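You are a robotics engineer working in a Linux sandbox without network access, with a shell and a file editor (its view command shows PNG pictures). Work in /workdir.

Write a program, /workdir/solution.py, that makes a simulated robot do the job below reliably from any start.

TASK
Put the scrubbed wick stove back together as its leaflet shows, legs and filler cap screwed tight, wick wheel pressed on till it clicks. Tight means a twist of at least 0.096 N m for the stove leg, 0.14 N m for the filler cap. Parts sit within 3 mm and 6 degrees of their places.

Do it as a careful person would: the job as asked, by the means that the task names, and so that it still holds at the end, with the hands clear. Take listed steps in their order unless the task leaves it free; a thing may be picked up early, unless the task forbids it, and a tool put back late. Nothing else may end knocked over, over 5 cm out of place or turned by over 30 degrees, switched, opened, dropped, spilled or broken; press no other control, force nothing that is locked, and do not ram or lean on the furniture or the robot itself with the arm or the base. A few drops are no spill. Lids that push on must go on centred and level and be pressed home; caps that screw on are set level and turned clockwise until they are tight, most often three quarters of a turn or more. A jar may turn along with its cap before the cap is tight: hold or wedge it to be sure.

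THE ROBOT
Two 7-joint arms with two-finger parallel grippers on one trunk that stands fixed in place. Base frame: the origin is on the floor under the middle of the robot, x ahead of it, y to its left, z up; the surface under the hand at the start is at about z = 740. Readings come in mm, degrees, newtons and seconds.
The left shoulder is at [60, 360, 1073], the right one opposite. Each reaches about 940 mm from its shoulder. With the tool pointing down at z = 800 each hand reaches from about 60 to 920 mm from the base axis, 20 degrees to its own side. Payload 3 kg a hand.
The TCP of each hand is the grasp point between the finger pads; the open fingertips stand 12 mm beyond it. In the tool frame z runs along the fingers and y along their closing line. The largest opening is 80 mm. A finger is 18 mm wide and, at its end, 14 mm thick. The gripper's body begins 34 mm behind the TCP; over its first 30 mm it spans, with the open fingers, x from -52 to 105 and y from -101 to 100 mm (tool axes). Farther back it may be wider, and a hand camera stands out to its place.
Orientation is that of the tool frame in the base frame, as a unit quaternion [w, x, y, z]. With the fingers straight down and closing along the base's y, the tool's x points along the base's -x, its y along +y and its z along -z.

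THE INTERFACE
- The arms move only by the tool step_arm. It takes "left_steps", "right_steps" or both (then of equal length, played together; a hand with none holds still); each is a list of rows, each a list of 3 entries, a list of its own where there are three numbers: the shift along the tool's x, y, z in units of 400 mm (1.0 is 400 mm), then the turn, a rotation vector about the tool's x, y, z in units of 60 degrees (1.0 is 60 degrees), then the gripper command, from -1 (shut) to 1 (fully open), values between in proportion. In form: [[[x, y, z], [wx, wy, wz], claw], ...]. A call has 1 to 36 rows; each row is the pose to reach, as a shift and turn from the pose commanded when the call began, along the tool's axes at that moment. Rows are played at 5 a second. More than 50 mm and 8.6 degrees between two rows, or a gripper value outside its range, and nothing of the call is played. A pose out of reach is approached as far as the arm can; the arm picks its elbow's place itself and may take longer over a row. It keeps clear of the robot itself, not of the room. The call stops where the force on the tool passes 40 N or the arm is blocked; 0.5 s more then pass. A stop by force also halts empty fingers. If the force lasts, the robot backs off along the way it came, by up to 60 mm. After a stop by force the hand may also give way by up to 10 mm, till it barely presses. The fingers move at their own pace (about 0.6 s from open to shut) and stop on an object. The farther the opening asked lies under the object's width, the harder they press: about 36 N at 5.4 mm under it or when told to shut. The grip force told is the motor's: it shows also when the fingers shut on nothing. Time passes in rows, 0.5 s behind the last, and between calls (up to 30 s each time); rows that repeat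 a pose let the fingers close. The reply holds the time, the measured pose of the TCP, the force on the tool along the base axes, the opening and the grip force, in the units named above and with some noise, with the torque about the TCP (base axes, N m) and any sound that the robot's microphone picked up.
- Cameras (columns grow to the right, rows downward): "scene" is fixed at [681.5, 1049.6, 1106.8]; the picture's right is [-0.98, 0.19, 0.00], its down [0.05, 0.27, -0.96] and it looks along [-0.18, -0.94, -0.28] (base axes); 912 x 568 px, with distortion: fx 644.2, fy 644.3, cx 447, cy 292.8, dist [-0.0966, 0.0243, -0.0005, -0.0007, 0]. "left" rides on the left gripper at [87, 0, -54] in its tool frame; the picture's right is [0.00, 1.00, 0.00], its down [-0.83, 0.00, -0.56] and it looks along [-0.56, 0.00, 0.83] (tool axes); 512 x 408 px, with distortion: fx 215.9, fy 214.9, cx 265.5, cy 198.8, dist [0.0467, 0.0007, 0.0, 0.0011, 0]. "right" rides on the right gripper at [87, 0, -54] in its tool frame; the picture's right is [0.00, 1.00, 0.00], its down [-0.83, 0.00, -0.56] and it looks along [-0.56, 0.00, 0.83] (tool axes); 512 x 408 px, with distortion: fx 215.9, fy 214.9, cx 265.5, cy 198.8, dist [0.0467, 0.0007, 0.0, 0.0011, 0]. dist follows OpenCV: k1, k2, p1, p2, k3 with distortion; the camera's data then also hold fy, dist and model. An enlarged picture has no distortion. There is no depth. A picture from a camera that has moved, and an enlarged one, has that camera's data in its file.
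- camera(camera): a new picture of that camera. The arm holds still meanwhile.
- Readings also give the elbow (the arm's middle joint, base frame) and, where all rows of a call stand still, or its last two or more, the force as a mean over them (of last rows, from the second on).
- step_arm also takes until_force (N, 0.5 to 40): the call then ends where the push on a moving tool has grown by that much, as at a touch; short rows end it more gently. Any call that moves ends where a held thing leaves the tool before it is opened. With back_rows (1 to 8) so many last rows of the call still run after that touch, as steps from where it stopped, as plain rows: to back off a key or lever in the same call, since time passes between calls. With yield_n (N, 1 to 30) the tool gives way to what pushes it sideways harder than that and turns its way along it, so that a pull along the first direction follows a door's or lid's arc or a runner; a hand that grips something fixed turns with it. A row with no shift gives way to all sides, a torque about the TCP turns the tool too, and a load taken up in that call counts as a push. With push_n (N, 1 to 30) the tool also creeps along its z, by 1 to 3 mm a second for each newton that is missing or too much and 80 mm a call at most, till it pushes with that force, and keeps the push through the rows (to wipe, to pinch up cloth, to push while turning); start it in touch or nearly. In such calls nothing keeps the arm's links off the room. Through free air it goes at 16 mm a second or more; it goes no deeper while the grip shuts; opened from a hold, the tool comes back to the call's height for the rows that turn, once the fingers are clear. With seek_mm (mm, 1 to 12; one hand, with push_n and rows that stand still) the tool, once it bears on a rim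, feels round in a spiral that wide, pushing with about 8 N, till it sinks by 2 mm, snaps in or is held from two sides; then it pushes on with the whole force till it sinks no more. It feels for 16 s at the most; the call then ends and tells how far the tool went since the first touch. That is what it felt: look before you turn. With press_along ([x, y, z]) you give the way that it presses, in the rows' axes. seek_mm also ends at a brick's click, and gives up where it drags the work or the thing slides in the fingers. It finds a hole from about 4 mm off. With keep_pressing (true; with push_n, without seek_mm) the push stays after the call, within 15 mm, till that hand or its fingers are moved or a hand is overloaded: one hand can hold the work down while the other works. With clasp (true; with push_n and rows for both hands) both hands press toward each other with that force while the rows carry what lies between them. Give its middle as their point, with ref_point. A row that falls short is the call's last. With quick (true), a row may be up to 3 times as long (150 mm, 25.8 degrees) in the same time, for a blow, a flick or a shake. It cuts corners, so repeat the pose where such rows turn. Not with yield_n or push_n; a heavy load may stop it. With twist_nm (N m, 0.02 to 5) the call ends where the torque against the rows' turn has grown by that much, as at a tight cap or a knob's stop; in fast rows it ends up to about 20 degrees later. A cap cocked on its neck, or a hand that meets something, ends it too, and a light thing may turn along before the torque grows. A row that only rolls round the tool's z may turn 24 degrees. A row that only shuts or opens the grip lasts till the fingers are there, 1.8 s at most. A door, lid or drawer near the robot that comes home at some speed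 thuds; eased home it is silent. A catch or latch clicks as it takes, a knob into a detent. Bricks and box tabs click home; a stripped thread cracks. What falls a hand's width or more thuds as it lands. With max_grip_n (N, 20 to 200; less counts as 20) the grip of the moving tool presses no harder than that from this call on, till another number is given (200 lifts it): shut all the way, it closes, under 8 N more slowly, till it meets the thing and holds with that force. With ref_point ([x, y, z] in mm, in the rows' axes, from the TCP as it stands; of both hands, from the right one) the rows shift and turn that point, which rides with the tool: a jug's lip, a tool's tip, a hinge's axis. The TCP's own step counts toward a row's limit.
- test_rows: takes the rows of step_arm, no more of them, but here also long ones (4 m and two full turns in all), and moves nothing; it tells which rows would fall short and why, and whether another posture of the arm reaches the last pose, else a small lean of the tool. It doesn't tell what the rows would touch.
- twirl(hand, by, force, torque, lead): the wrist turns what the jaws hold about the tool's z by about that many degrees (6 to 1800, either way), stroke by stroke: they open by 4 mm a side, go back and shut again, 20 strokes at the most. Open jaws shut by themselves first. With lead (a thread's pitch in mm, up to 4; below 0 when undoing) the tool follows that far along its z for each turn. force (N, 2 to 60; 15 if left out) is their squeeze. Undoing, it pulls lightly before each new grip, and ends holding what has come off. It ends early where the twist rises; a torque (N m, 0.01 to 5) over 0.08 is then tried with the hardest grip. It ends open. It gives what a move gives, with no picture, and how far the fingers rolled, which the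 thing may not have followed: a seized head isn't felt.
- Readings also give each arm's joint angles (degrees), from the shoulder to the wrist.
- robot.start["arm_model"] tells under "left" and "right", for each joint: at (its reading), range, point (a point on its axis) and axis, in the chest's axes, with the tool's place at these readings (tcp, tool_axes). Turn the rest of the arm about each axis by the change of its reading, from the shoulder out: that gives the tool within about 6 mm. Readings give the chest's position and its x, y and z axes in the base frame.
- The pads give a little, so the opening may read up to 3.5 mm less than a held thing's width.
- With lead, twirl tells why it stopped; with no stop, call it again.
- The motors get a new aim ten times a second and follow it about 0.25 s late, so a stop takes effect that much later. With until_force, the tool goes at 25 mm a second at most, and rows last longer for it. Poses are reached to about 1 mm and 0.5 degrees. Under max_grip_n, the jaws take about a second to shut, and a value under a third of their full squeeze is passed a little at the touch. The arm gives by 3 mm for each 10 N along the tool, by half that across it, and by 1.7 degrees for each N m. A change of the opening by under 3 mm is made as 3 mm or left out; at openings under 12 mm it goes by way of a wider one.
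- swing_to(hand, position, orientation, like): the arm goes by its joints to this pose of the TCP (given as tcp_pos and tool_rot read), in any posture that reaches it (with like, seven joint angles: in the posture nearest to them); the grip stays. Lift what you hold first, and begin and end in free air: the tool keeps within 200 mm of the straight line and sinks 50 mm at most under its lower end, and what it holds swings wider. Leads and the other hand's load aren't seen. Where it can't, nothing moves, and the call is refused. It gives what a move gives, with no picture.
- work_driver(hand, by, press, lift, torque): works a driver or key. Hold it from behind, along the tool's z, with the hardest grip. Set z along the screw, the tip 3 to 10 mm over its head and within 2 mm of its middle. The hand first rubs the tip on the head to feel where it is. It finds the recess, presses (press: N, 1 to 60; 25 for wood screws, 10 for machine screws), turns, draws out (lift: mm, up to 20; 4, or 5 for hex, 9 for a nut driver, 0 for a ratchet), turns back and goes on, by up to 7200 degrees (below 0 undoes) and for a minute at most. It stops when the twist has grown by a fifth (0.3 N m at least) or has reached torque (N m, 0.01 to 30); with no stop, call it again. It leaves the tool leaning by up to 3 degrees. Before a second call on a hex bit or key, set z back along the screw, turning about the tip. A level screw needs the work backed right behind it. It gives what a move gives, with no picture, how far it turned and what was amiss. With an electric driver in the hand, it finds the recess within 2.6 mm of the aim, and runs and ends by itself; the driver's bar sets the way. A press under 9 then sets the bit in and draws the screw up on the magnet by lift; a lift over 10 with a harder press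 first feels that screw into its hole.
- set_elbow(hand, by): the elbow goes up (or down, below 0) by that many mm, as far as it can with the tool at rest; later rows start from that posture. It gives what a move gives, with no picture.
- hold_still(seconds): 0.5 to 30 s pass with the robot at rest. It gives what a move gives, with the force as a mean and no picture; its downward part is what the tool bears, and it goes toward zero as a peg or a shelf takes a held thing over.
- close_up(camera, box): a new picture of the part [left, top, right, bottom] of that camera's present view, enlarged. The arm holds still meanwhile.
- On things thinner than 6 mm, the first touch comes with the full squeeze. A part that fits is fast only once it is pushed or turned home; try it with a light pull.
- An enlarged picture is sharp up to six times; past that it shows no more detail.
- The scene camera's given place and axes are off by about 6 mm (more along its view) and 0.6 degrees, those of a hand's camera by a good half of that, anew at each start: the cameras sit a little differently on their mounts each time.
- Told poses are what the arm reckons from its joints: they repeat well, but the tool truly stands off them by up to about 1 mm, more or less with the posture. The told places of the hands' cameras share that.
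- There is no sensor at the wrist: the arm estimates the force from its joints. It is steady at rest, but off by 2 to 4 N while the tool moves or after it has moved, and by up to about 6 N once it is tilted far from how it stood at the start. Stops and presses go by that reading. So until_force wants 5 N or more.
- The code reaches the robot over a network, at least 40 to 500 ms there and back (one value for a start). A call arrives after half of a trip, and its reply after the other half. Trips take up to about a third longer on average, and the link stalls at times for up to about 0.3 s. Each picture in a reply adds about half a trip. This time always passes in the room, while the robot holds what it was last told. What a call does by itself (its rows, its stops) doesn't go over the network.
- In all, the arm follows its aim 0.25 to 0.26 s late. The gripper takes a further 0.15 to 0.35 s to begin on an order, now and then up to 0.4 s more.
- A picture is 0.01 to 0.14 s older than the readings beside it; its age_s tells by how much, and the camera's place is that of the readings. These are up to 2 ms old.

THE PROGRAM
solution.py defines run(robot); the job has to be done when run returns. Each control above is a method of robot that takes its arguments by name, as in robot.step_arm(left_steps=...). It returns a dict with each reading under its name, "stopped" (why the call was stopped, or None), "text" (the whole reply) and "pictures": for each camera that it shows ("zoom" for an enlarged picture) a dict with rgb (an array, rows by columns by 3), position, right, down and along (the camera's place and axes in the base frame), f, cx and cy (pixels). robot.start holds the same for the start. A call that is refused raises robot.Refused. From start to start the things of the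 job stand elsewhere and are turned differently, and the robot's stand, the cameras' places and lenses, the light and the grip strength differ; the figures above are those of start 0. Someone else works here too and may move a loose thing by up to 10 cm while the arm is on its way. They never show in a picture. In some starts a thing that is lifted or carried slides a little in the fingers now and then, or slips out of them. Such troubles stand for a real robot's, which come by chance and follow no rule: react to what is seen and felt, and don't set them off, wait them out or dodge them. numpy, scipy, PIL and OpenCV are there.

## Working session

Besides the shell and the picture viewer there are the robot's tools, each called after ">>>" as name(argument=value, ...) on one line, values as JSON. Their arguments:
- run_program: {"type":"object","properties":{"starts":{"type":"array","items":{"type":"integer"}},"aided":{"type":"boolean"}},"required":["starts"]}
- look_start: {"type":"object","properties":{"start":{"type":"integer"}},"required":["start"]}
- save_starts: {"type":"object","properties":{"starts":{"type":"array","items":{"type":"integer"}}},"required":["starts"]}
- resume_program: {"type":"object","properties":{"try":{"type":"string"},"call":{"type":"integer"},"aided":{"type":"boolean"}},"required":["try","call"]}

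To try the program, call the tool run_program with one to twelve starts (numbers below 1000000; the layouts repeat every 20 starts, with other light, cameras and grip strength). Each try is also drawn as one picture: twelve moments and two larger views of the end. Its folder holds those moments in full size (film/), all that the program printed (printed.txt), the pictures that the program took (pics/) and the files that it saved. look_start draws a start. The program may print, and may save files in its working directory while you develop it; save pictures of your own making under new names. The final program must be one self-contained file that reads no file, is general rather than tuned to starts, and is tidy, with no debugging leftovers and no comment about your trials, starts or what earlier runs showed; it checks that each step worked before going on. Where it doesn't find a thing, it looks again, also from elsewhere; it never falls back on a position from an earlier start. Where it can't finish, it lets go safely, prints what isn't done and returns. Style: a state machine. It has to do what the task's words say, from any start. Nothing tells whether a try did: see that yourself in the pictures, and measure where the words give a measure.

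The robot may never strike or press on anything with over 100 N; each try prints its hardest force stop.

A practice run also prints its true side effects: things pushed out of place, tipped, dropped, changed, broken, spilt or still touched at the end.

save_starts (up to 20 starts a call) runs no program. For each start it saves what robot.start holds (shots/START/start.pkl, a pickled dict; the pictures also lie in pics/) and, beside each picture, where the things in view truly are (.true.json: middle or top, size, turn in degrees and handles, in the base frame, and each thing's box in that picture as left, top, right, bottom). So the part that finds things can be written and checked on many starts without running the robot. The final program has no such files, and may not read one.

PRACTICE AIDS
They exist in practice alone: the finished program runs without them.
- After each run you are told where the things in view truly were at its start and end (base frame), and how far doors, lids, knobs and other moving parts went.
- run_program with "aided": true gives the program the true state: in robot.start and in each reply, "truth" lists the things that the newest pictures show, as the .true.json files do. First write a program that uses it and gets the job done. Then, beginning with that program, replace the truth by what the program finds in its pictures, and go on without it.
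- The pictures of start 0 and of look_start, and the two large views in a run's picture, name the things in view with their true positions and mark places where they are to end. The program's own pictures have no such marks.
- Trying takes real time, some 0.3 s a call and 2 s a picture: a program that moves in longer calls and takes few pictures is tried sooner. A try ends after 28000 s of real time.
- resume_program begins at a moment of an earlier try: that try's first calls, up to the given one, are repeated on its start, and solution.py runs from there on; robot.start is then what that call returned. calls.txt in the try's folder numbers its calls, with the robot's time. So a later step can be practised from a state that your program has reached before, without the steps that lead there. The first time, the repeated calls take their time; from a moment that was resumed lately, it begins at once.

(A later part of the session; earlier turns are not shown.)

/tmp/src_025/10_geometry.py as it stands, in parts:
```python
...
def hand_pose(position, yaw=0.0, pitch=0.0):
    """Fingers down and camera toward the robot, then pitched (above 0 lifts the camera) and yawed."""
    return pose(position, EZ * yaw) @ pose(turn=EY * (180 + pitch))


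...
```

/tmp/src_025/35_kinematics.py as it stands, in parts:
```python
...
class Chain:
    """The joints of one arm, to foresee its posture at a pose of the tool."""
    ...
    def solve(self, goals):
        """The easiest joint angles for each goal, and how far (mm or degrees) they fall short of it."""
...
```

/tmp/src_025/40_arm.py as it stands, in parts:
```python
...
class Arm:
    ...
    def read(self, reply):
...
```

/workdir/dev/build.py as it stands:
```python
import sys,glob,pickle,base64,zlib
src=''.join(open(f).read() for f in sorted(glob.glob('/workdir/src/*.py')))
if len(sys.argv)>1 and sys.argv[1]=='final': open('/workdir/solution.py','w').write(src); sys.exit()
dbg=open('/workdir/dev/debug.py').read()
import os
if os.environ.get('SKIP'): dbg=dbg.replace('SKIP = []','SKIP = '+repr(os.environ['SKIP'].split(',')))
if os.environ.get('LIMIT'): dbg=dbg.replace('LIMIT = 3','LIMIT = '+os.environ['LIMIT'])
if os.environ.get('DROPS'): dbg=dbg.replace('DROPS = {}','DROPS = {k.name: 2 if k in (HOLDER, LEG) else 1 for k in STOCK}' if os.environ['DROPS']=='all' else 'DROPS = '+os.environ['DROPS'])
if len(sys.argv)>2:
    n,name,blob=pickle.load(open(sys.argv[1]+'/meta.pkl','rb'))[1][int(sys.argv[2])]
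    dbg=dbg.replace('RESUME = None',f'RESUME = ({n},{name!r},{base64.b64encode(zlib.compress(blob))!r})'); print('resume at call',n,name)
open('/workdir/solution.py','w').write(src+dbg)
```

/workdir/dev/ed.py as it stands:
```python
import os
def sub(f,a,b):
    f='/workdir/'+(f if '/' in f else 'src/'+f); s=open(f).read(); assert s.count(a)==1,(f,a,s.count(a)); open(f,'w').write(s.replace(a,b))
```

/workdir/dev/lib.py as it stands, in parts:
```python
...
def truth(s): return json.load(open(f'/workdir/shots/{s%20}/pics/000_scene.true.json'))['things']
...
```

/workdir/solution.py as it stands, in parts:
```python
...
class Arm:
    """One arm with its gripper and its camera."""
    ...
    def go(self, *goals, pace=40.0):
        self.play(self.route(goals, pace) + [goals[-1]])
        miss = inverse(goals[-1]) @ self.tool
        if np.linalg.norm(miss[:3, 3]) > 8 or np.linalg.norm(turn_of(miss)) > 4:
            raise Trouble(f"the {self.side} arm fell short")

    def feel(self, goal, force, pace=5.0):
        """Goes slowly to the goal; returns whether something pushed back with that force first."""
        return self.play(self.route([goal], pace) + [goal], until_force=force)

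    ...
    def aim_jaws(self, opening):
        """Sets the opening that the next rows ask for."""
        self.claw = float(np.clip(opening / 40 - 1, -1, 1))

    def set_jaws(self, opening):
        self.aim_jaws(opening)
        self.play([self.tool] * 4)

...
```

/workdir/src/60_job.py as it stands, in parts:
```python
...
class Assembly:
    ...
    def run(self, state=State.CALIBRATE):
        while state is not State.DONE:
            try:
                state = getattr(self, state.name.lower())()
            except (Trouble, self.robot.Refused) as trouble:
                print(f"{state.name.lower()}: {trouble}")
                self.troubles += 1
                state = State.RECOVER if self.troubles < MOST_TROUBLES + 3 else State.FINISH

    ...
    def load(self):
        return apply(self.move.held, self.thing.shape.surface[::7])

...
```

```bash
cd /workdir && awk '$1>=106 && $1<=113' runs/026_start213/all.txt | cut -c1-220; grep -n "PICK wick wheel" runs/026_start211/log.txt; awk '$1>=150 && $1<=160' runs/026_start211/all.txt | cut -c1-220; awk '$1>=450 && $1<=461' runs/026_start319/all.txt | cut -c1-220; cat > /tmp/a.py <<'E'
import glob,re,ast,numpy as np,pickle
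print(pickle.load(open('/workdir/shots/0/start.pkl','rb'))['arm_model']['left'])
rows=[]
for f in sorted(glob.glob('/workdir/runs/02[0-9]_*/all.txt')+glob.glob('/workdir/runs/01[0-9]_*/all.txt')):
    for l in open(f):
        m=re.findall(r'\[([^\[\]]*)\]',l)
        if 'step_arm' not in l or len(m)<4: continue
        try: a=[np.array([float(x) for x in k.split(',')]) for k in m[-4:]]
        except: continue
        if len(a[3])!=7: continue
        stop=l.split(']')[-1].strip()
        rows.append((f.split('/')[-2],l.split()[0],a[0],a[1],a[3],stop,"'until_force': 12" in l,"'until_force': 18" in l))
print(len(rows))
j6=np.array([r[4][5] for r in rows]); fz=np.array([r[3][2] for r in rows]); cr=np.array([r[6] or r[7] for r in rows]); st=np.array([r[5]!='None' for r in rows])
for a,b in((-5,3),(3,5),(5,7),(7,10),(10,15),(15,25),(25,60),(60,200)):
    k=(j6>=a)&(j6<b)&cr
    print(a,b,k.sum(),'stops',(k&st).sum(),'|fz|>5',(k&(abs(fz)>5)).sum())
for r in rows:
    if 'passed its limit' in r[5] or (r[4][5]<12 and r[5]!='None' and (r[6] or r[7])): print(r[0],r[1],r[2],r[4],r[5][:90])
E
python /tmp/a.py
```

```text
107 step_arm left 13 {} t 238.7 real 674 [537.8, 174.1, 935.3] [1.8, -1.1, 0.1] [0.15, 0.39, 0.0] 36.0 [3.4, 3.0, 16.7, 140.4, 22.5, 28.4, -67.7] None
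108 step_arm left 29 {'until_force': 12} t 245.5 real 683 [537.5, 173.7, 796.5] [-0.3, -1.0, 1.4] [0.19, 0.18, 0.08] 36.0 [2.5, 24.8, 18.9, 138.6, 25.5, 8.7, -74.7] None
110 step_arm left 3 {'until_force': 12} t 247.7 real 686 [537.8, 172.6, 788.5] [1.9, -2.7, 0.7] [0.15, 0.37, 0.1] 36.0 [3.6, 26.1, 17.9, 138.0, 24.9, 8.2, -74.0] None
111 step_arm left 5 {'until_force': 12} t 249.2 real 690 [537.8, 172.9, 784.4] [-1.4, -1.5, 0.6] [0.22, 0.11, -0.07] 36.0 [3.3, 26.8, 18.2, 138.0, 24.7, 7.0, -74.5] stopped in row 3 (left hand): the force on the tool cha
112 step_arm left 4 {} t 251.4 real 697 [537.9, 173.0, 784.5] [-1.2, -2.2, 0.3] [0.23, 0.17, -0.08] 42.2 [3.3, 26.8, 18.2, 138.0, 24.6, 7.1, -74.5] None
113 step_arm left 14 {'until_force': 25} t 255.1 real 702 [538.0, 173.1, 844.2] [1.0, -2.2, -0.9] [0.25, 0.29, -0.22] 42.2 [3.7, 16.6, 17.6, 140.2, 23.5, 15.0, -71.4] None
51:[19] #151 t307 r709 PICK wick wheel
152 step_arm left 7 {} t 311.1 real 712 [402.2, 222.7, 932.4] [-1.3, -0.5, -0.3] [0.17, -0.15, -0.04] 35.0 [21.2, -17.0, 0.8, 160.4, 0.0, 36.9, -88.4] None
153 step_arm left 29 {'until_force': 12} t 317.6 real 718 [402.1, 223.6, 797.3] [-0.8, -1.2, 0.3] [0.04, -0.1, 0.15] 35.0 [20.8, 10.0, 0.8, 160.6, -0.7, 9.4, -87.8] None
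155 step_arm left 3 {'until_force': 12} t 319.4 real 721 [402.8, 221.4, 788.8] [-1.1, 0.5, 0.2] [-0.17, -0.13, 0.07] 35.0 [21.0, 12.1, 0.7, 159.9, -0.9, 8.1, -87.4] None
156 step_arm left 5 {'until_force': 12} t 321.1 real 723 [402.4, 222.0, 773.5] [-1.0, -0.1, -0.6] [-0.03, -0.17, 0.16] 35.0 [21.1, 15.5, 0.6, 159.2, -1.2, 5.3, -87.3] None
157 step_arm left 2 {'until_force': 12} t 322.2 real 724 [402.3, 222.1, 773.6] [-1.1, 0.0, -0.6] [-0.03, -0.19, 0.17] 35.0 [21.1, 15.5, 0.6, 159.3, -1.2, 5.3, -87.3] None
158 step_arm left 4 {} t 324.3 real 731 [402.3, 222.1, 773.6] [-1.0, 0.0, -0.5] [-0.03, -0.19, 0.16] 25.0 [21.1, 15.5, 0.6, 159.3, -1.2, 5.3, -87.3] None
159 step_arm left 7 {'until_force': 18} t 326.5 real 736 [402.1, 222.4, 798.1] [-1.4, -0.2, -0.4] [0.0, -0.27, -0.01] 25.0 [20.5, 9.9, 1.1, 160.5, -1.1, 9.6, -87.4] None
160 step_arm left 16 {} t 330.5 real 743 [495.6, -78.4, 868.2] [-0.9, -1.3, -1.0] [0.06, -0.13, 0.04] 25.0 [34.9, 27.9, 10.6, 112.4, -7.6, 40.2, -60.3] None
450 step_arm right 23 {} t 1016.3 real 2034 [442.7, -274.1, 941.9] [-0.1, 0.7, 0.7] [-0.14, -0.03, -0.06] 79.7 [21.5, -16.5, -8.0, 160.0, -23.1, 31.4, -107.2] None
453 step_arm right 10 {} t 1021.6 real 2041 [425.7, -253.9, 932.5] [0.5, -0.6, 0.6] [-0.03, -0.06, 0.06] 58.9 [21.3, -15.0, -5.4, 158.5, -2.9, 36.5, -71.4] None
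454 step_arm right 28 {'until_force': 12} t 1027.9 real 2047 [423.8, -254.8, 802.9] [0.0, -0.5, 0.8] [-0.06, -0.01, 0.08] 58.9 [21.2, 9.8, -4.1, 158.9, 4.4, 11.5, -76.9] None
456 step_arm right 3 {'until_force': 12} t 1029.5 real 2049 [425.6, -254.2, 794.6] [0.9, -1.2, 0.8] [0.05, 0.12, 0.05] 58.9 [20.8, 11.8, -3.5, 158.2, 5.0, 10.2, -77.4] None
457 step_arm right 7 {'until_force': 12} t 1031.5 real 2051 [425.8, -254.5, 769.7] [0.5, -0.5, 0.7] [0.01, 0.02, 0.14] 58.9 [19.1, 17.2, -1.6, 157.0, 6.2, 6.0, -78.4] None
458 step_arm right 2 {'until_force': 12} t 1032.6 real 2052 [424.2, -255.0, 768.4] [0.3, -0.5, 0.2] [-0.02, 0.03, 0.07] 58.9 [20.3, 17.4, -2.6, 157.5, 5.7, 4.7, -77.8] None
459 step_arm right 4 {} t 1034.5 real 2059 [424.1, -255.0, 768.3] [-1.6, -0.6, 1.4] [0.02, -0.13, 0.01] 49.0 [20.3, 17.5, -2.6, 157.5, 5.7, 4.7, -77.8] None
460 step_arm right 7 {'until_force': 18} t 1036.5 real 2063 [424.8, -254.8, 793.5] [0.6, -0.8, -1.4] [0.06, 0.11, -0.13] 49.0 [21.8, 12.0, -4.6, 158.7, 4.1, 9.0, -76.5] None
461 step_arm right 12 {} t 1039.7 real 2069 [453.6, -55.4, 883.2] [-0.4, -1.5, -1.5] [0.04, -0.09, -0.01] 49.0 [31.8, 9.5, 5.7, 138.6, -1.1, 31.0, -112.0] None
{'at': [-1.17, -11.6, 1.21, 136.62, 0.3, 54.99, -0.15], 'range': [[-164.0, 164.0], [-99.0, 99.0], [-164.0, 164.0], [6.0, 174.0], [-164.0, 164.0], [-33.0, 179.0], [-209.0, 119.0]], 'point': [[60.0, 360.0, 0.0], [60.0, 360.0, 0.0], [-3.5, 358.7, 309.5], [77.3, 358.6, 326.1], [439.1, 359.2, 173.3], [439.1, 359.2, 173.3], [527.1, 359.4, 66.3]], 'axis': [[0.0, 0.0, -1.0], [-0.0204, 0.9998, 0.0], [0.201, 0.0041, -0.9796], [0.0003, 1.0, 0.0042], [-0.8189, -0.0022, 0.5739], [-0.0027, 1.0, 0.0], [0.0002, 0.0, 1.0]], 'slides': [False, False, False, False, False, False, False], 'tcp': [527.1, 359.4, -33.7], 'tool_axes':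 [[-1.0, -0.0002, 0.0002], [-0.0002, 1.0, 0.0], [-0.0002, 0.0, -1.0]]}
33984
-5 3 39 stops 0 |fz|>5 0
3 5 60 stops 0 |fz|>5 3
5 7 77 stops 1 |fz|>5 2
7 10 243 stops 1 |fz|>5 0
10 15 637 stops 1 |fz|>5 1
15 25 1545 stops 1 |fz|>5 3
25 60 8430 stops 9 |fz|>5 54
60 200 1697 stops 6 |fz|>5 3
018_start103 550 [419.7 -62.4 862.1] [-19.4  57.   53.  143.6 -26.7 -32.6 -47. ] stopped in row 6 (left hand): the force on the tool passed its limit at 94 N (the readings
025_start211 118 [401.3 222.6 772.6] [ 19.8  15.7   1.3 159.3  -2.9   5.  -85.4] stopped in row 1 (left hand): the force on the tool passed its limit at 71 N (the readings
025_start213 131 [496.3 -78.2 815.8] [ 43.5  31.4   1.7 122.4   2.6  10.9  -7.9] stopped in row 3 (left hand): the force on the tool changed by as much as was asked; the c
026_start213 111 [537.8 172.9 784.4] [  3.3  26.8  18.2 138.   24.7   7.  -74.5] stopped in row 3 (left hand): the force on the tool changed by as much as was asked; the c
026_start315 126 [ 490.1 -135.8  816. ] [ 56.5  55.    9.1  80.1 -61.2  86.2 -38.5] stopped in row 17 (left hand): the force on the tool passed its limit at 40 N (the reading
026_start319 413 [ 425.3 -254.6  773.9] [ 23.5  16.4  -4.6 157.2  12.1   6.7 -82.7] stopped in row 3 (right hand): the force on the tool passed its limit at 40 N (the reading
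```

```bash
cd /workdir && cat src/35_kinematics.py && cat > /tmp/a.py <<'E'
exec(open('/workdir/dev/lib.py').read())
S=pickle.load(open('/workdir/shots/4/start.pkl','rb'))
c=Chain(S,'right')
for x in (330,360,400,430):
  for z in (770,800,830):
    j,sh=c.solve([hand_pose((x,-255,z),90)]); print(x,z,j[0].round(),sh.round(1))
print([(t['name'],t['middle']) for t in truth(4) if 'middle' in t])
E
python /tmp/a.py
```

```text
# ----------------------------------------------------------------------------------- kinematics


class Chain:
    """The joints of one arm, to foresee its posture at a pose of the tool."""

    EASY = np.array([0, 10, 0, 110, 0, 65, -45.0])              # elbow up, wrist in the middle of its range
    STIFFNESS = np.array([0.1, 0.1, 1, 0.1, 0.6, 0.1, 0.05])    # how dear each joint's way from there is

    def __init__(self, start, side):
        model = start["arm_model"][side]
        chest = pose(start["chest position"])
        chest[:3, :3] = np.transpose(start["chest axes"])
        self.zero, self.range = np.array(model["at"]), np.array(model["range"])
        self.range[3, 0] = 36       # the arm is all but stretched there
        self.points = apply(chest, model["point"])
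        self.axes = np.array([unit(axis) for axis in model["axis"]]) @ chest[:3, :3].T
        tool = pose(model["tcp"])
        tool[:3, :3] = Rotation.from_matrix(np.transpose(model["tool_axes"])).as_matrix()
        self.tool = chest @ tool

    def forward(self, joints):
        """For rows of joint angles: the tool's poses, and a point on and the direction of each axis."""
        T = np.tile(np.eye(4), (len(joints), 1, 1))
        points, axes = [], []
        for point, axis, angle in zip(self.points, self.axes, (joints - self.zero).T):
            points.append(T[:, :3, :3] @ point + T[:, :3, 3])
            axes.append(T[:, :3, :3] @ axis)
            step = np.tile(np.eye(4), (len(joints), 1, 1))
            step[:, :3, :3] = Rotation.from_rotvec(np.outer(angle, axis), degrees=True).as_matrix()
            step[:, :3, 3] = point - step[:, :3, :3] @ point
            T = T @ step
        return T @ self.tool, np.stack(points, 1), np.stack(axes, 1)

    def solve(self, goals):
        """The easiest joint angles for each goal, and how far (mm or degrees) they fall short of it."""
        goals = np.asarray(goals)
        joints = np.tile(self.EASY, (len(goals), 1))
        reach = goals[:, :2, 3] - self.points[0, :2]
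        bearing = np.degrees(np.arctan2(reach[:, 1], reach[:, 0]))
        joints[:, 0] = bearing * np.sign(self.axes[0, 2])
        joints[:, 6] += wrap((yaw_of(goals) - bearing) * np.sign(self.axes[6, 2]) - self.EASY[6])
        for pull in [0.3] * 12 + [0] * 4:
            tools, points, axes = self.forward(joints)
            turn = Rotation.from_matrix(goals[:, :3, :3] @ tools[:, :3, :3].transpose(0, 2, 1)).as_rotvec(degrees=True)
            miss = np.hstack([(goals[:, :3, 3] - tools[:, :3, 3]) / 5, turn])
            J = np.concatenate([np.radians(np.cross(axes, tools[:, None, :3, 3] - points)) / 5, axes], 2)
            H = J @ J.transpose(0, 2, 1) + 0.002 * np.eye(7)
            g = J @ miss[..., None] + 0.002 * pull * (self.STIFFNESS * (self.EASY - joints))[..., None]
            step = np.linalg.solve(H, g)[..., 0]
            step /= np.maximum(abs(step).max(1, keepdims=True) / 25, 1)
            joints = np.clip(joints + step, self.range[:, 0] + 6, self.range[:, 1] - 6)
        return joints, abs(miss * (5, 5, 5, 1, 1, 1)).max(1)
330 770 [ 21.  11.  -0. 168.  -1.  -3. -68.] [41.2]
330 800 [ 19.   1.   2. 168.  -0.   4. -68.] [59.4]
330 830 [ 21.  -9.   1. 168.   1.  13. -69.] [68.1]
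360 770 [ 19.  13.  -0. 168.  -2.  -1. -69.] [0.]
360 800 [ 17.   5.   2. 168.  -1.   6. -70.] [13.2]
360 830 [ 18.  -3.   1. 168.   0.  13. -71.] [23.3]
400 770 [ 16.  15.   0. 161.  -2.   3. -71.] [0.]
400 800 [ 15.   8.   1. 163.  -1.   9. -72.] [0.]
400 830 [ 16.   1.   1. 164.  -0.  15. -73.] [0.]
430 770 [ 15.  17.   1. 156.  -2.   6. -73.] [0.]
430 800 [ 14.  11.   1. 158.  -1.  11. -73.] [0.]
430 830 [ 14.   5.   1. 159.  -0.  17. -74.] [0.]
[]
```

```bash
cd /workdir && cat src/*.py | sed '/^def run(robot):/,$d' > solution.py && cat >> solution.py <<'E'
def run(robot):
    arm = Arm(robot, "right")
    rng = np.random.default_rng(0)
    arm.go(hand_pose((420, -255, 950), 90))
    n = 0
    for k in range(70):
        x = 385 + rng.uniform(-8, 25); yaw = rng.uniform(60, 110); y = -255 + rng.uniform(-20, 20)
        try:
            arm.aim_jaws(60)
            arm.go(hand_pose((x, y, 815), yaw))
            for name, act in (("down", lambda: arm.feel(hand_pose((x, y, 768), yaw), 12)), ("same", lambda: arm.feel(hand_pose((x, y, 768), yaw), 12)),
                              ("jaws", lambda: arm.set_jaws(30)), ("up", lambda: arm.feel(hand_pose((x, y, 793), yaw), 12))):
                if act() or abs(arm.force).max() > 4: print(k, name, arm.tool[:3, 3].round(1), arm.joints, arm.force)
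        except Trouble as e:
            print(k, name, e, arm.tool[:3, 3].round(1), arm.joints)
    print("done", arm.joints)
E
python - <<'E'
import json
for t in json.load(open('/workdir/shots/4/pics/000_scene.true.json'))['things']: print(t)
E
```

```text
{'name': 'brass wick holder', 'centre': [530.0, 188.0, 770.0], 'size': [12.0, 12.0, 40.0], 'yaw': 39.0, 'tilt': 0, 'foot_top_z': [750.0, 790.0], 'box': [419, 404, 430, 429]}
{'name': 'brass wick holder', 'centre': [582.0, 188.0, 770.0], 'size': [12.0, 12.0, 40.0], 'yaw': 168.0, 'tilt': 0, 'foot_top_z': [750.0, 790.0], 'box': [389, 388, 398, 413]}
{'name': 'brass wick holder', 'centre': [493.0, 210.0, 770.0], 'size': [12.0, 12.0, 40.0], 'yaw': -90.0, 'tilt': 0, 'foot_top_z': [750.0, 790.0], 'box': [430, 425, 440, 456]}
{'name': 'brass wick holder', 'centre': [475.0, 95.0, 760.0], 'size': [12.0, 12.0, 40.0], 'yaw': -142.0, 'tilt': 0, 'foot_top_z': [740.0, 780.0], 'box': [499, 394, 509, 424]}
{'name': 'brass wick holder', 'centre': [607.0, 114.0, 770.0], 'size': [12.0, 12.0, 40.0], 'yaw': -136.0, 'tilt': 0, 'foot_top_z': [750.0, 790.0], 'box': [414, 359, 423, 387]}
{'name': 'brass wick holder', 'centre': [510.0, 240.0, 770.0], 'size': [12.0, 12.0, 40.0], 'yaw': -138.0, 'tilt': 0, 'foot_top_z': [750.0, 790.0], 'box': [401, 431, 412, 462]}
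{'name': 'wick trough', 'centre': [575.0, -255.0, 762.0], 'size': [129.0, 129.0, 24.0], 'yaw': -90.0, 'tilt': 0, 'foot_top_z': [750.0, 774.0], 'box': [543, 281, 616, 317]}
{'name': 'narrow flame sleeve', 'centre': [768.0, -94.0, 785.0], 'size': [57.0, 57.0, 70.0], 'yaw': 177.0, 'tilt': 0, 'foot_top_z': [750.0, 820.0], 'box': [414, 255, 447, 307]}
{'name': 'wide flame sleeve', 'centre': [793.0, 75.0, 786.0], 'size': [98.0, 98.0, 72.0], 'yaw': 134.0, 'tilt': 0, 'foot_top_z': [750.0, 822.0], 'box': [312, 277, 378, 348]}
{'name': 'chimney jacket', 'centre': [775.0, -200.0, 798.0], 'size': [119.0, 119.0, 96.0], 'yaw': -90.0, 'tilt': 0, 'foot_top_z': [750.0, 846.0], 'box': [434, 217, 501, 287]}
{'name': 'flame spreader', 'centre': [612.0, -378.0, 762.0], 'size': [62.0, 62.0, 25.0], 'yaw': 156.0, 'tilt': 0, 'foot_top_z': [750.0, 775.0], 'box': [579, 258, 612, 276]}
{'name': 'stove top plate', 'centre': [754.0, 301.0, 757.0], 'size': [215.0, 215.0, 15.0], 'yaw': -77.0, 'tilt': 0, 'foot_top_z': [750.0, 765.0], 'box': [156, 353, 323, 457]}
{'name': 'pot stand', 'centre': [799.0, -405.0, 766.0], 'size': [184.0, 162.0, 32.0], 'yaw': -71.0, 'tilt': 0, 'foot_top_z': [750.0, 782.0], 'box': [490, 214, 566, 257]}
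{'name': 'fuel strainer', 'centre': [480.0, -335.0, 751.0], 'size': [22.0, 21.0, 22.0], 'yaw': -75.0, 'tilt': 0, 'foot_top_z': [740.0, 761.0], 'box': [644, 291, 657, 307]}
{'name': 'stove leg', 'centre': [545.0, 250.0, 823.0], 'size': [18.0, 18.0, 146.0], 'yaw': -90.0, 'tilt': 0, 'foot_top_z': [750.0, 896.0], 'box': [366, 345, 387, 456]}
{'name': 'stove leg', 'centre': [545.0, 300.0, 823.0], 'size': [18.0, 18.0, 146.0], 'yaw': -90.0, 'tilt': 0, 'foot_top_z': [750.0, 896.0], 'box': [332, 363, 356, 477]}
```

>>> run_program(starts=[4], aided=true)

```text
start 4: the program ran to its end; ended at 669 s after 351 calls; force stops 0; side effects: none; picture: runs/027_start4/film.png
truly, at the start (base frame, mm): brass wick holder middle [530.0, 188.0, 770.0], turned 39.0 degrees; brass wick holder middle [582.0, 188.0, 770.0], turned 168.0 degrees; brass wick holder middle [493.0, 210.0, 770.0], turned -90.0 degrees; brass wick holder middle [475.0, 95.0, 760.0], turned -142.0 degrees; brass wick holder middle [607.0, 114.0, 770.0], turned -136.0 degrees; brass wick holder middle [510.0, 240.0, 770.0], turned -138.0 degrees; wick trough middle [575.0, -255.0, 762.0], turned -90.0 degrees; narrow flame sleeve middle [768.0, -94.0, 785.0], turned 177.0 degrees; wide flame sleeve middle [793.0, 75.0, 786.0], turned 134.0 degrees; chimney jacket middle [775.0, -200.0, 798.0], turned -90.0 degrees; flame spreader middle [612.0, -378.0, 762.0], turned 156.0 degrees; stove top plate middle [754.0, 301.0, 757.0], turned -77.0 degrees; pot stand middle [799.0, -405.0, 766.0], turned -71.0 degrees; fuel strainer middle [480.0, -335.0, 751.0], turned -75.0 degrees; stove leg middle [545.0, 250.0, 823.0], turned -90.0 degrees; stove leg middle [545.0, 300.0, 823.0],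 turned -90.0 degrees
truly, at the end (base frame, mm): brass wick holder middle [530.0, 188.0, 770.0], turned 39.0 degrees; brass wick holder middle [582.0, 188.0, 770.0], turned 168.0 degrees; brass wick holder middle [493.0, 210.0, 770.0], turned -90.0 degrees; brass wick holder middle [475.0, 95.0, 760.0], turned -142.0 degrees; brass wick holder middle [607.0, 114.0, 770.0], turned -136.0 degrees; brass wick holder middle [510.0, 240.0, 770.0], turned -138.0 degrees; wick trough middle [575.0, -255.0, 762.0], turned -90.0 degrees; narrow flame sleeve middle [768.0, -94.0, 785.0], turned 177.0 degrees; wide flame sleeve middle [793.0, 75.0, 786.0], turned 134.0 degrees; chimney jacket middle [775.0, -200.0, 798.0], turned -90.0 degrees; flame spreader middle [612.0, -378.0, 762.0], turned 156.0 degrees; stove top plate middle [754.0, 301.0, 757.0], turned -77.0 degrees; pot stand middle [799.0, -405.0, 766.0], turned -71.0 degrees; fuel strainer middle [480.0, -335.0, 751.0], turned -75.0 degrees; stove leg middle [545.0, 250.0, 823.0], turned -90.0 degrees; stove leg middle [545.0, 300.0, 823.0], turned -90.0 degrees
done [-25.   12.2  34.  162.5 -42.5  10.2 -34.7]
```

```bash
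cd /workdir && python dev/build.py final && cat src/10_geometry.py && sed -n 1,149p src/30_vision.py && sed -n 256,300p src/30_vision.py
```

```text
"""Reassembles a wick stove in the order of its leaflet.

Each hand camera is calibrated on the tank.  A state machine then takes the parts one by one:
find, pick, measure in the hand, seat, fasten, verify.  All parts are bodies of revolution, so one
model (a few tubes and their edges) serves for finding, measuring and collision checks.
Units are mm, degrees and newtons; poses are 4 x 4 matrices in the base frame.
"""
import re
from contextlib import suppress
from copy import copy
from dataclasses import dataclass, field, replace
from enum import Enum, auto
from functools import lru_cache
from itertools import product, takewhile

import cv2
import numpy as np
from numpy.linalg import inv as inverse
from scipy import ndimage
from scipy.spatial.transform import Rotation

# ------------------------------------------------------------------------------------- geometry

EX, EY, EZ = np.eye(3)


def unit(v):
    return np.asarray(v, float) / (np.linalg.norm(v) + 1e-12)


def pose(shift=(0, 0, 0), turn=(0, 0, 0)):
    """Pose from a position and a rotation vector."""
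    T = np.eye(4)
    T[:3, :3] = cv2.Rodrigues(np.radians(np.asarray(turn, float)))[0]
    T[:3, 3] = shift
    return T


def spin(angle):
    return pose(turn=EZ * angle)


def apply(T, points):
    return np.asarray(points, float) @ T[:3, :3].T + T[:3, 3]


def turn_of(T):
    return Rotation.from_matrix(T[:3, :3]).as_rotvec(degrees=True)


def raised(T, height):
    return pose(EZ * height) @ T


def placed(T, position):
    out = T.copy()
    out[:3, 3] = position
    return out


def turned(T, turn, about):
    """T turned by a rotation vector of the base frame about a point."""
    return pose(about, turn) @ pose(-np.asarray(about, float)) @ T


def swing(a, b):
    """The shortest rotation vector that takes direction a to direction b."""
    normal = np.cross(a, b)
    if np.linalg.norm(normal) < 1e-6:
        normal = np.cross(a, EX if abs(a[0]) < 0.9 else EY)
    return unit(normal) * angle_between(a, b)


def angle_between(a, b):
    return float(np.degrees(np.arccos(np.clip(unit(a) @ unit(b), -1, 1))))


def heading(v):
    return float(np.degrees(np.arctan2(v[1], v[0])))


def wrap(angle, period=360):
    return (angle + period / 2) % period - period / 2


def polar(radius, angle):
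    return radius * np.cos(np.radians(angle)), radius * np.sin(np.radians(angle))


def hand_pose(position, yaw=0.0, pitch=0.0):
    """Fingers down and camera toward the robot, then pitched (above 0 lifts the camera) and yawed."""
    return pose(position, EZ * yaw) @ pose(turn=EY * (180 + pitch))


def lean_of(T):
    """By how much the fingers of a hand at T are off the vertical."""
    return np.degrees(np.arccos(np.clip(-T[..., 2, 2], -1, 1)))


def yaw_of(T):
    """The yaw of a hand's pose, whichever way it leans."""
    return np.degrees(np.arctan2(-T[..., 1, 0] - T[..., 0, 1], T[..., 1, 1] - T[..., 0, 0]))

# --------------------------------------------------------------------------------------- vision


# Ranges of log(red / blue), log(green^2 / (red * blue)) and brightness, with the mat taken as white.
TINTS = {"blue": ((-9, -0.5), (-0.4, 0.4), (0.1, 9)), "red": ((0.5, 9), (-9, -0.4), (0.15, 9)),
         "brass": ((0.3, 9), (0.17, 9), (0.25, 9)), "green": ((-9, 0.25), (0.25, 9), (0.05, 9)),
         "black": ((-0.4, 0.4), (-0.3, 0.25), (0, 0.42)), "steel": ((-0.35, -0.06), (-0.2, 0.1), (0.5, 9)),
         "grey": ((-0.05, 0.25), (-0.1, 0.12), (0.1, 0.68)), "white": ((-0.08, 0.14), (-0.1, 0.12), (0.6, 9)),
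         "wick": ((-0.15, 0.22), (-0.15, 0.2), (0.45, 9)), "glossy": ((-0.4, 0.4), (-0.3, 0.25), (-9, 0.42))}
MISTAKEN = {"black": ["grey"], "grey": ["black", "glossy"], "glossy": ["black", "grey", "steel"]}


def disc(radius):
    return cv2.getStructuringElement(cv2.MORPH_ELLIPSE, (2 * radius + 1,) * 2)


class View:
    """A picture without distortion, and the pose of the hand that took it."""

    def __init__(self, picture, tool, mount, opening, white):
        self.rgb = picture["rgb"]
        self.smooth = cv2.GaussianBlur(self.rgb.astype(np.float32), (0, 0), 0.8)
        self.focal, self.centre = picture["f"], np.array([picture["cx"], picture["cy"]])
        self.tool, self.mount, self.opening, self.white = tool, mount, opening, white
        self.masks = {}

    @property
    def camera(self):
        return self.tool @ self.mount

    @property
    def eye(self):
        return self.camera[:3, 3]

    def project(self, points):
        q = apply(inverse(self.camera), points)
        return self.focal * q[..., :2] / np.maximum(q[..., 2:], 1) + self.centre

    def ray(self, pixel):
        return unit(self.camera[:3, :3] @ np.append((np.asarray(pixel) - self.centre) / self.focal, 1))

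    def on_plane(self, pixel, z):
        ray = self.ray(pixel)
        return self.eye + ray * (z - self.eye[2]) / ray[2]

    def pixels_per_mm(self, point):
        return self.focal / max(apply(inverse(self.camera), point)[2], 1)

    def inside(self, pixels, margin=3):
        size = np.array(self.rgb.shape[1::-1])
        within = (pixels >= margin) & (pixels <= size - 1 - margin)
        return within[..., 0] & within[..., 1]

    def outline(self, shape, T, screens=()):
        """Visible edge points of a shape at T: in its own frame, in pixels, and their normals."""
        own, tangents = shape.edges(apply(inverse(T), self.eye))
        points = apply(T, own)
        pixels = self.project(points)
        along = self.project(points + 0.1 * tangents @ T[:3, :3].T) - pixels
        normals = along[:, ::-1] * (1, -1) / (np.linalg.norm(along, axis=1, keepdims=True) + 1e-9)
        seen = self.inside(pixels) & ~behind_fingers(self, points)
        seen[seen] = ~screened(points[seen], self.eye, screens)
        return own[seen], pixels[seen], normals[seen]

    def dotted(self):
        """Where the picture is thick with dark dots, as on the pierced sleeves."""
        radius = int(np.clip(2.2 * self.pixels_per_mm(self.on_plane(self.centre, TABLE_HEIGHT + 50)), 2, 12))
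        grey, slant = self.smooth.mean(2) + 4, np.eye(2 * radius + 1, dtype=np.uint8)
        strokes = [slant, slant[::-1].copy(), slant.max(0, keepdims=True), slant.max(1, keepdims=True)]
        dots = grey < 0.94 * np.min([cv2.morphologyEx(grey, cv2.MORPH_CLOSE, stroke) for stroke in strokes], 0)
        patches = cv2.morphologyEx(dots.astype(np.uint8), cv2.MORPH_CLOSE, disc(2 * radius))
        return cv2.morphologyEx(patches, cv2.MORPH_OPEN, disc(radius))

    def mask(self, tint):
        if tint not in self.masks:
            balanced = self.smooth / self.white
            balanced = balanced / np.percentile(balanced.max(2), 80) + 0.025
            red, green, blue = np.moveaxis(balanced, 2, 0)
            traits = [np.log(red / blue), np.log(green ** 2 / (red * blue)), balanced.max(2)]
            if tint == "brass":     # shaded wood leans the same way, but less and over wide areas
                traits[1] -= np.clip(ndimage.grey_opening(cv2.blur(traits[1], (5, 5)), 15), 0, 0.35)
            if tint == "glossy":    # black with bluish highlights
                traits[2] -= 3 * np.clip(-traits[0] - 0.02, 0, 0.1)
            inside = [(low <= trait) & (trait <= high) for trait, (low, high) in zip(traits, TINTS[tint])]
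            self.masks[tint] = np.all(inside, 0) | (self.dotted() if tint == "grey" else False)
        return np.float32(self.masks[tint])

    def unclaimed(self, tint, things):
        """The mask of a tint, without the pixels that known things of a like tint cover."""
        mask = self.mask(tint)
        for thing in things:
            if thing.kind.tint in [tint, *MISTAKEN.get(tint, [])]:
                pixels = self.project(apply(thing.pose, thing.shape.surface))
                free = np.ones_like(mask)
                columns, rows = np.round(pixels[self.inside(pixels, 0)]).astype(int).T
                free[rows, columns] = 0
                mask *= cv2.erode(free, np.ones((2 * int(min(self.pixels_per_mm(thing.middle), 12)) + 3,) * 2))
        return mask

    def sample(self, image, pixels):
        """The image's values at an array of pixels of any shape."""
        flat = pixels.reshape(-1, 2).astype(np.float32)
        rows = np.pad(flat, ((0, 256 - len(flat) % 256), (0, 0))).reshape(-1, 256, 2)
        values = cv2.remap(image, rows, None, cv2.INTER_LINEAR, borderMode=cv2.BORDER_REPLICATE)
        return values.reshape(-1, *image.shape[2:])[:len(flat)].reshape(pixels.shape[:-1] + image.shape[2:])


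def screened(points, eye, screens):
    """Whether one of the things stands between each point and eye."""
    hidden = np.zeros(len(points), bool)
    rays = points - eye
    rays /= np.linalg.norm(rays, axis=1, keepdims=True)
    for thing in screens:
        aside = np.linalg.norm(np.cross(rays, thing.middle - eye), axis=1)
        near = aside < np.hypot(thing.shape.radius, thing.shape.height / 2)
        if near.any():
            back = inverse(thing.pose)
            hidden[near] |= thing.shape.hides(apply(back, points[near]), apply(back, eye))
    return hidden


def white_of(views):
    """The colour of the mat, which is the palest large thing in the views."""
    colours = np.vstack([view.smooth.reshape(-1, 3) for view in views])
    paleness = colours.min(1)
    low, high = np.percentile(paleness, (72, 92))
    return np.median(colours[(low <= paleness) & (paleness <= high)], 0)


def finger_boxes(opening):
    """Opposite corners of the boxes that make up the two fingers, in the tool frame."""
    layers = [(9, 0, 14, -7, 12), (9.5, 6, 19, -13, -7), (10, 10, 23, -19, -13), (10.5, 11, 26, -34, -19)]
    return [((-half, min(ys), z0), (half, max(ys), z1))
            for half, inner, outer, z0, z1 in layers for side in (-1, 1)
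            for ys in [(side * (opening / 2 + inner), side * (opening / 2 + outer))]]


def behind_fingers(view, points, margin=1.2):
    """Whether the fingers of the hand that took the view cover each point."""
    boxes = np.array(finger_boxes(view.opening))
    eye = view.mount[:3, 3]
    rays = apply(inverse(view.tool), points) - eye
    rays = np.where(abs(rays) < 1e-6, 1e-6, rays)
    a, b = (boxes[:, :1] - margin - eye) / rays, (boxes[:, 1:] + margin - eye) / rays
    enter, leave = np.minimum(a, b).max(2), np.maximum(a, b).min(2)
    return ((enter < leave) & (enter < 1.05)).any(0)


    return pose(shifts[merit.argmax()]) @ T, merit.max()


def calibrate_mount(views, poses):
    """The camera's mount and the tank's pose that reconcile the tank poses fitted view by view."""
    turn = max(range(0, 360, 60), key=lambda turn: sum(
        support([view], TANK.shape, T @ spin(turn), slack=1.5) for view, T in zip(views, poses)))
    poses = [fit([view], TANK.shape, T @ spin(turn), (5, 5, 8, 0.5, 0.5, 2), 2) for view, T in zip(views, poses)]
    matches = [match_edges(view, TANK.shape, T, 2) for view, T in zip(views, poses)]
    tank = pose(poses[0][:3, 3], EZ * heading(poses[0][:3, 0]))
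    mount, drift = views[0].mount, np.zeros(12)
    prior = np.diag(1 / np.array([50, 50, 50, 0.01, 0.01, 10, 4, 4, 4, 0.4, 0.4, 0.4]) ** 2)
    for tolerance in (30, 10, 3, 1, 0.6, 0.6):
        H, g = prior.copy(), prior @ drift
        for view, match in zip(views, matches):
            miss, weight, points, slope = edge_equations(view, tank, match, tolerance)
            J = np.hstack([twist_columns(points, slope, tank), -twist_columns(points, slope, view.camera)])
            H += 0.05 * (J.T * weight) @ J
            g += 0.05 * (J.T * weight) @ miss
        change = -np.linalg.solve(H, g)
        drift += change
        tank, mount = tank @ pose(change[:3], change[3:6]), mount @ pose(change[6:9], change[9:])
        for view in views:
            view.mount = mount
    return mount, tank


def plan_view(view, image, z, corner, size, step):
    """The image as it lies on the level plane at z: rows run along x, columns along y."""
    x, y = np.meshgrid(*(corner[k] + step * np.arange(int(size[k] / step)) for k in (0, 1)), indexing="ij")
    pixels = view.project(np.stack([x, y, np.full(x.shape, z)], -1))
    return view.sample(image, pixels), view.inside(pixels, 1)


def rough_tank(view, z):
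    """Middle of the largest green disc at height z, or None where there is none of the tank's size."""
    corner, step = view.eye[:2] - (400, 600), 3.0
    plan, seen = plan_view(view, view.smooth, z, corner, (900, 1200), step)
    green = (plan[..., 1] > 1.25 * plan[..., 0] + 3) & (plan[..., 1] > 1.1 * plan[..., 2]) & seen
    green = ndimage.binary_fill_holes(ndimage.binary_closing(green, iterations=3))
    depth = ndimage.distance_transform_edt(green) * step
    if depth.max() < 0.9 * TANK.shape.radius:
        return None
    return np.append(corner + step * np.array(np.unravel_index(depth.argmax(), depth.shape)), z)
```

```bash
cd /workdir && for r in runs/026_*; do echo "== $r"; awk '/CARRY pot stand/{p=1} p' $r/log.txt | grep "in hand\|stove\|left .* side\|sits" | cut -c1-110 | tr '\n' ';' | sed 's/  */ /g; s/; #/\n#/g'; echo; done | cut -c1-330
```

```text
== runs/026_start211
 #719 in hand: shift [-0.35 0.38 0.34] turn [-0.05 0.13 0. ] support 0.65; stove True [-1.94 -0.19] yaw 0.53 support 0.60
#722 in hand: shift [-0.05 0.11 -0.02] turn [-0.09 -0.02 -0.02] support 0.72; stove True [0.54 0.28] yaw 0.53 support 0.57; left 0.8 side [-0.28 0.21] F [-0.5 -1.8 -5.2]; stove True [-0.2 -0.41] yaw 0.36 support 0.72; sits [ -0.01 0.8 189.75] tilt 0.0 support 0.83 CHOOSE;
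== runs/026_start213
 #725 in hand: shift [0.29 0.08 0.53] turn [-0.34 0.39 -0.1 ] support 0.65; stove True [1.07 0.83] yaw -0.02 support 0.52
#728 in hand: shift [-0.1 -0.13 0.3 ] turn [ 0.12 -0.24 -0.03] support 0.65; stove True [ 0.1 -0.15] yaw -0.02 support 0.62; left -1.0 side [-0.15 -0.7 ] F [ 0.1 1.9 -1.7]; stove True [-0.03 -0.24] yaw 0.09 support 0.77; sits [ 0.13 -0.65 189.61] tilt 0.0 support 0.83 CHOOSE;
== runs/026_start217
 #696 in hand: shift [-0.13 -0.27 0.55] turn [-0.1 0.18 -0.04] support 0.70; stove True [ 0.26 -0.53] yaw 1.78 support 0.64
#699 in hand: shift [ 0.12 -0.06 -0.22] turn [0.17 0.13 0.09] support 0.67; stove True [-0.27 -0.04] yaw 1.79 support 0.55; left 0.4 side [0.07 0.21] F [-0.8 -1.2 -3.4]; stove True [-0.2 -0.12] yaw 1.54 support 0.74; sits [ 0.25 0.52 189.9 ] tilt 0.0 support 0.79 CHOOSE;
== runs/026_start300
 #606 in hand: shift [-0.14 -0.22 0.12] turn [0.07 0.67 0.26] support 0.64; stove True [0.45 0.19] yaw 0.03 support 0.75
#609 in hand: shift [ 0.01 -0.05 -0.11] turn [0.07 0.05 0.04] support 0.61; stove True [0.11 0.18] yaw -0.08 support 0.68; left -0.2 side [ 0.25 -1.04] F [ 0.7 3.8 -1.1]; stove True [-0.53 -0.81] yaw -0.03 support 0.72; sits [ 1.39 -0.18 189.7 ] tilt 0.0 support 0.82 CHOOSE;
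== runs/026_start302
 #662 in hand: shift [ 0.31 -0.04 0.56] turn [-0.06 0.19 0.22] support 0.56; stove True [0.64 0.07] yaw 0.08 support 0.55
#665 in hand: shift [-0.06 -0. 0.01] turn [ 0.02 -0.05 -0.03] support 0.51; stove True [ 0.18 -0.05] yaw 0.04 support 0.57; left -0.2 side [-0.33 -0.42] F [ 0.1 1.2 -2.1]; stove True [-0.36 -0.29] yaw 0.05 support 0.71; sits [ 0.02 -0.86 189.89] tilt 0.0 support 0.84 CHOOSE;
== runs/026_start304
 #619 in hand: shift [ 0.39 -0.22 0.37] turn [-0. 0.5 0.36] support 0.66; stove True [ 0.53 -0.1 ] yaw 0.94 support 0.61
#622 in hand: shift [-0.16 -0.12 0.24] turn [ 0.1 -0.3 -0.16] support 0.68; stove True [0.23 0.02] yaw 0.93 support 0.55; left -0.6 side [-0.03 -0.28] F [-0.2 -1.2 -4.9]; stove True [-0.17 -0.08] yaw 0.88 support 0.78; sits [ 0.59 0.26 189.93] tilt 0.0 support 0.83 CHOOSE;
== runs/026_start306
 #635 in hand: shift [0.36 0.5 0.16] turn [ 0.03 0.46 -0.13] support 0.51; stove True [0.17 0.28] yaw 0.41 support 0.54
#638 in hand: shift [ 0. 0.07 -0.01] turn [-0.08 -0.01 -0.02] support 0.50; stove True [0.09 0.03] yaw 0.40 support 0.49; left 0.1 side [-0.32 0.12] F [-0.7 -2.1 -5.2]; stove True [-0.63 -0.51] yaw -0.04 support 0.67; sits [ -0.44 1.28 189.8 ] tilt 0.0 support 0.79 CHOOSE;
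== runs/026_start309
 #717 in hand: shift [0.54 0.17 0.41] turn [-0.35 0.54 0.4 ] support 0.68; stove True [-0.42 0.58] yaw 0.09 support 0.51
#720 in hand: shift [ 0.02 0.01 -0.13] turn [0.05 0.03 0.01] support 0.66; stove True [-0.18 -0.25] yaw 0.05 support 0.52; left -1.0 side [-0.09 -0.02] F [ 0.6 0.4 -6.8]; stove True [ 0.23 -0.32] yaw 0.08 support 0.72; sits [ -0.07 -0.14 189.64] tilt 0.0 support 0.85 CHOOSE;
== runs/026_start310
 #644 in hand: shift [ 0.36 -0.16 0.39] turn [-0. 0.44 0.41] support 0.65; stove True [1.03 1.04] yaw 0.23 support 0.60
#647 in hand: shift [-0.04 -0.08 0.1 ] turn [ 0.08 -0.07 -0.05] support 0.63; stove True [0.06 0.19] yaw 0.07 support 0.63; left 0.0 side [-0.68 0.51] F [-1. -0.6 -3.7]; stove True [-0.54 -0.18] yaw 0.24 support 0.71; sits [ -0.06 0.96 189.7 ] tilt 0.0 support 0.82 CHOOSE;
== runs/026_start312
 #671 in hand: shift [ 0.08 -0.11 0.55] turn [-0.17 0.38 0.11] support 0.60; stove True [1.11 0.13] yaw 0.11 support 0.64
#674 in hand: shift [ 0.04 -0.1 0.02] turn [0.06 0.1 0.07] support 0.59; stove True [-0.16 -0.24] yaw 0.21 support 0.53; left 0.5 side [ 0.18 -0.62] F [-2. 0.8 -3.2]; stove True [-0.17 -0.57] yaw 0.09 support 0.73; sits [ -0.36 -0.97 189.77] tilt 0.0 support 0.86 CHOOSE;
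== runs/026_start315
 #729 in hand: shift [0.24 0.18 0.56] turn [0.06 0.11 0.15] support 0.62; stove True [0.65 1.53] yaw -0.40 support 0.68
#732 in hand: shift [-0.04 0.2 -0.03] turn [-0.2 0.15 -0.03] support 0.65; stove True [0.16 0.11] yaw -0.47 support 0.62; left 0.1 side [-0.1 0.31] F [-1.1 -0.5 -3.2]; stove True [-0.78 -0.2 ] yaw -0.63 support 0.67; sits [ -0.14 0.99 189.7 ] tilt 0.0 support 0.77 CHOOSE;
== runs/026_start319
 #737 in hand: shift [-0. 0.07 0.27] turn [-0.47 0.35 -0.12] support 0.65; stove True [ 0.33 -0.25] yaw -0.15 support 0.66
#740 in hand: shift [-0.11 0.01 -0.04] turn [ 0. -0.14 -0.04] support 0.59; stove True [0.2 0.12] yaw -0.17 support 0.67; left 0.2 side [-0.56 -0.06] F [-0.1 -0.4 -3. ]; stove True [-0.64 0.17] yaw -0.19 support 0.75; sits [ -0.25 0.03 189.63] tilt 0.0 support 0.84 CHOOSE;
```

```bash
cd /workdir && cat > /tmp/e.py <<'E'
exec(open('/workdir/dev/ed.py').read())
sub('60_job.py','''            except (Trouble, self.robot.Refused) as trouble:
''','''            except (Trouble, self.robot.Refused, ValueError) as trouble:     # the last: too little to compute with
''')
E
python /tmp/e.py && rm -rf /tmp/src_026 && cp -r src /tmp/src_026 && LIMIT=9 python dev/build.py && python -c "import ast;ast.parse(open('solution.py').read())"
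```

```text
(no output)
```

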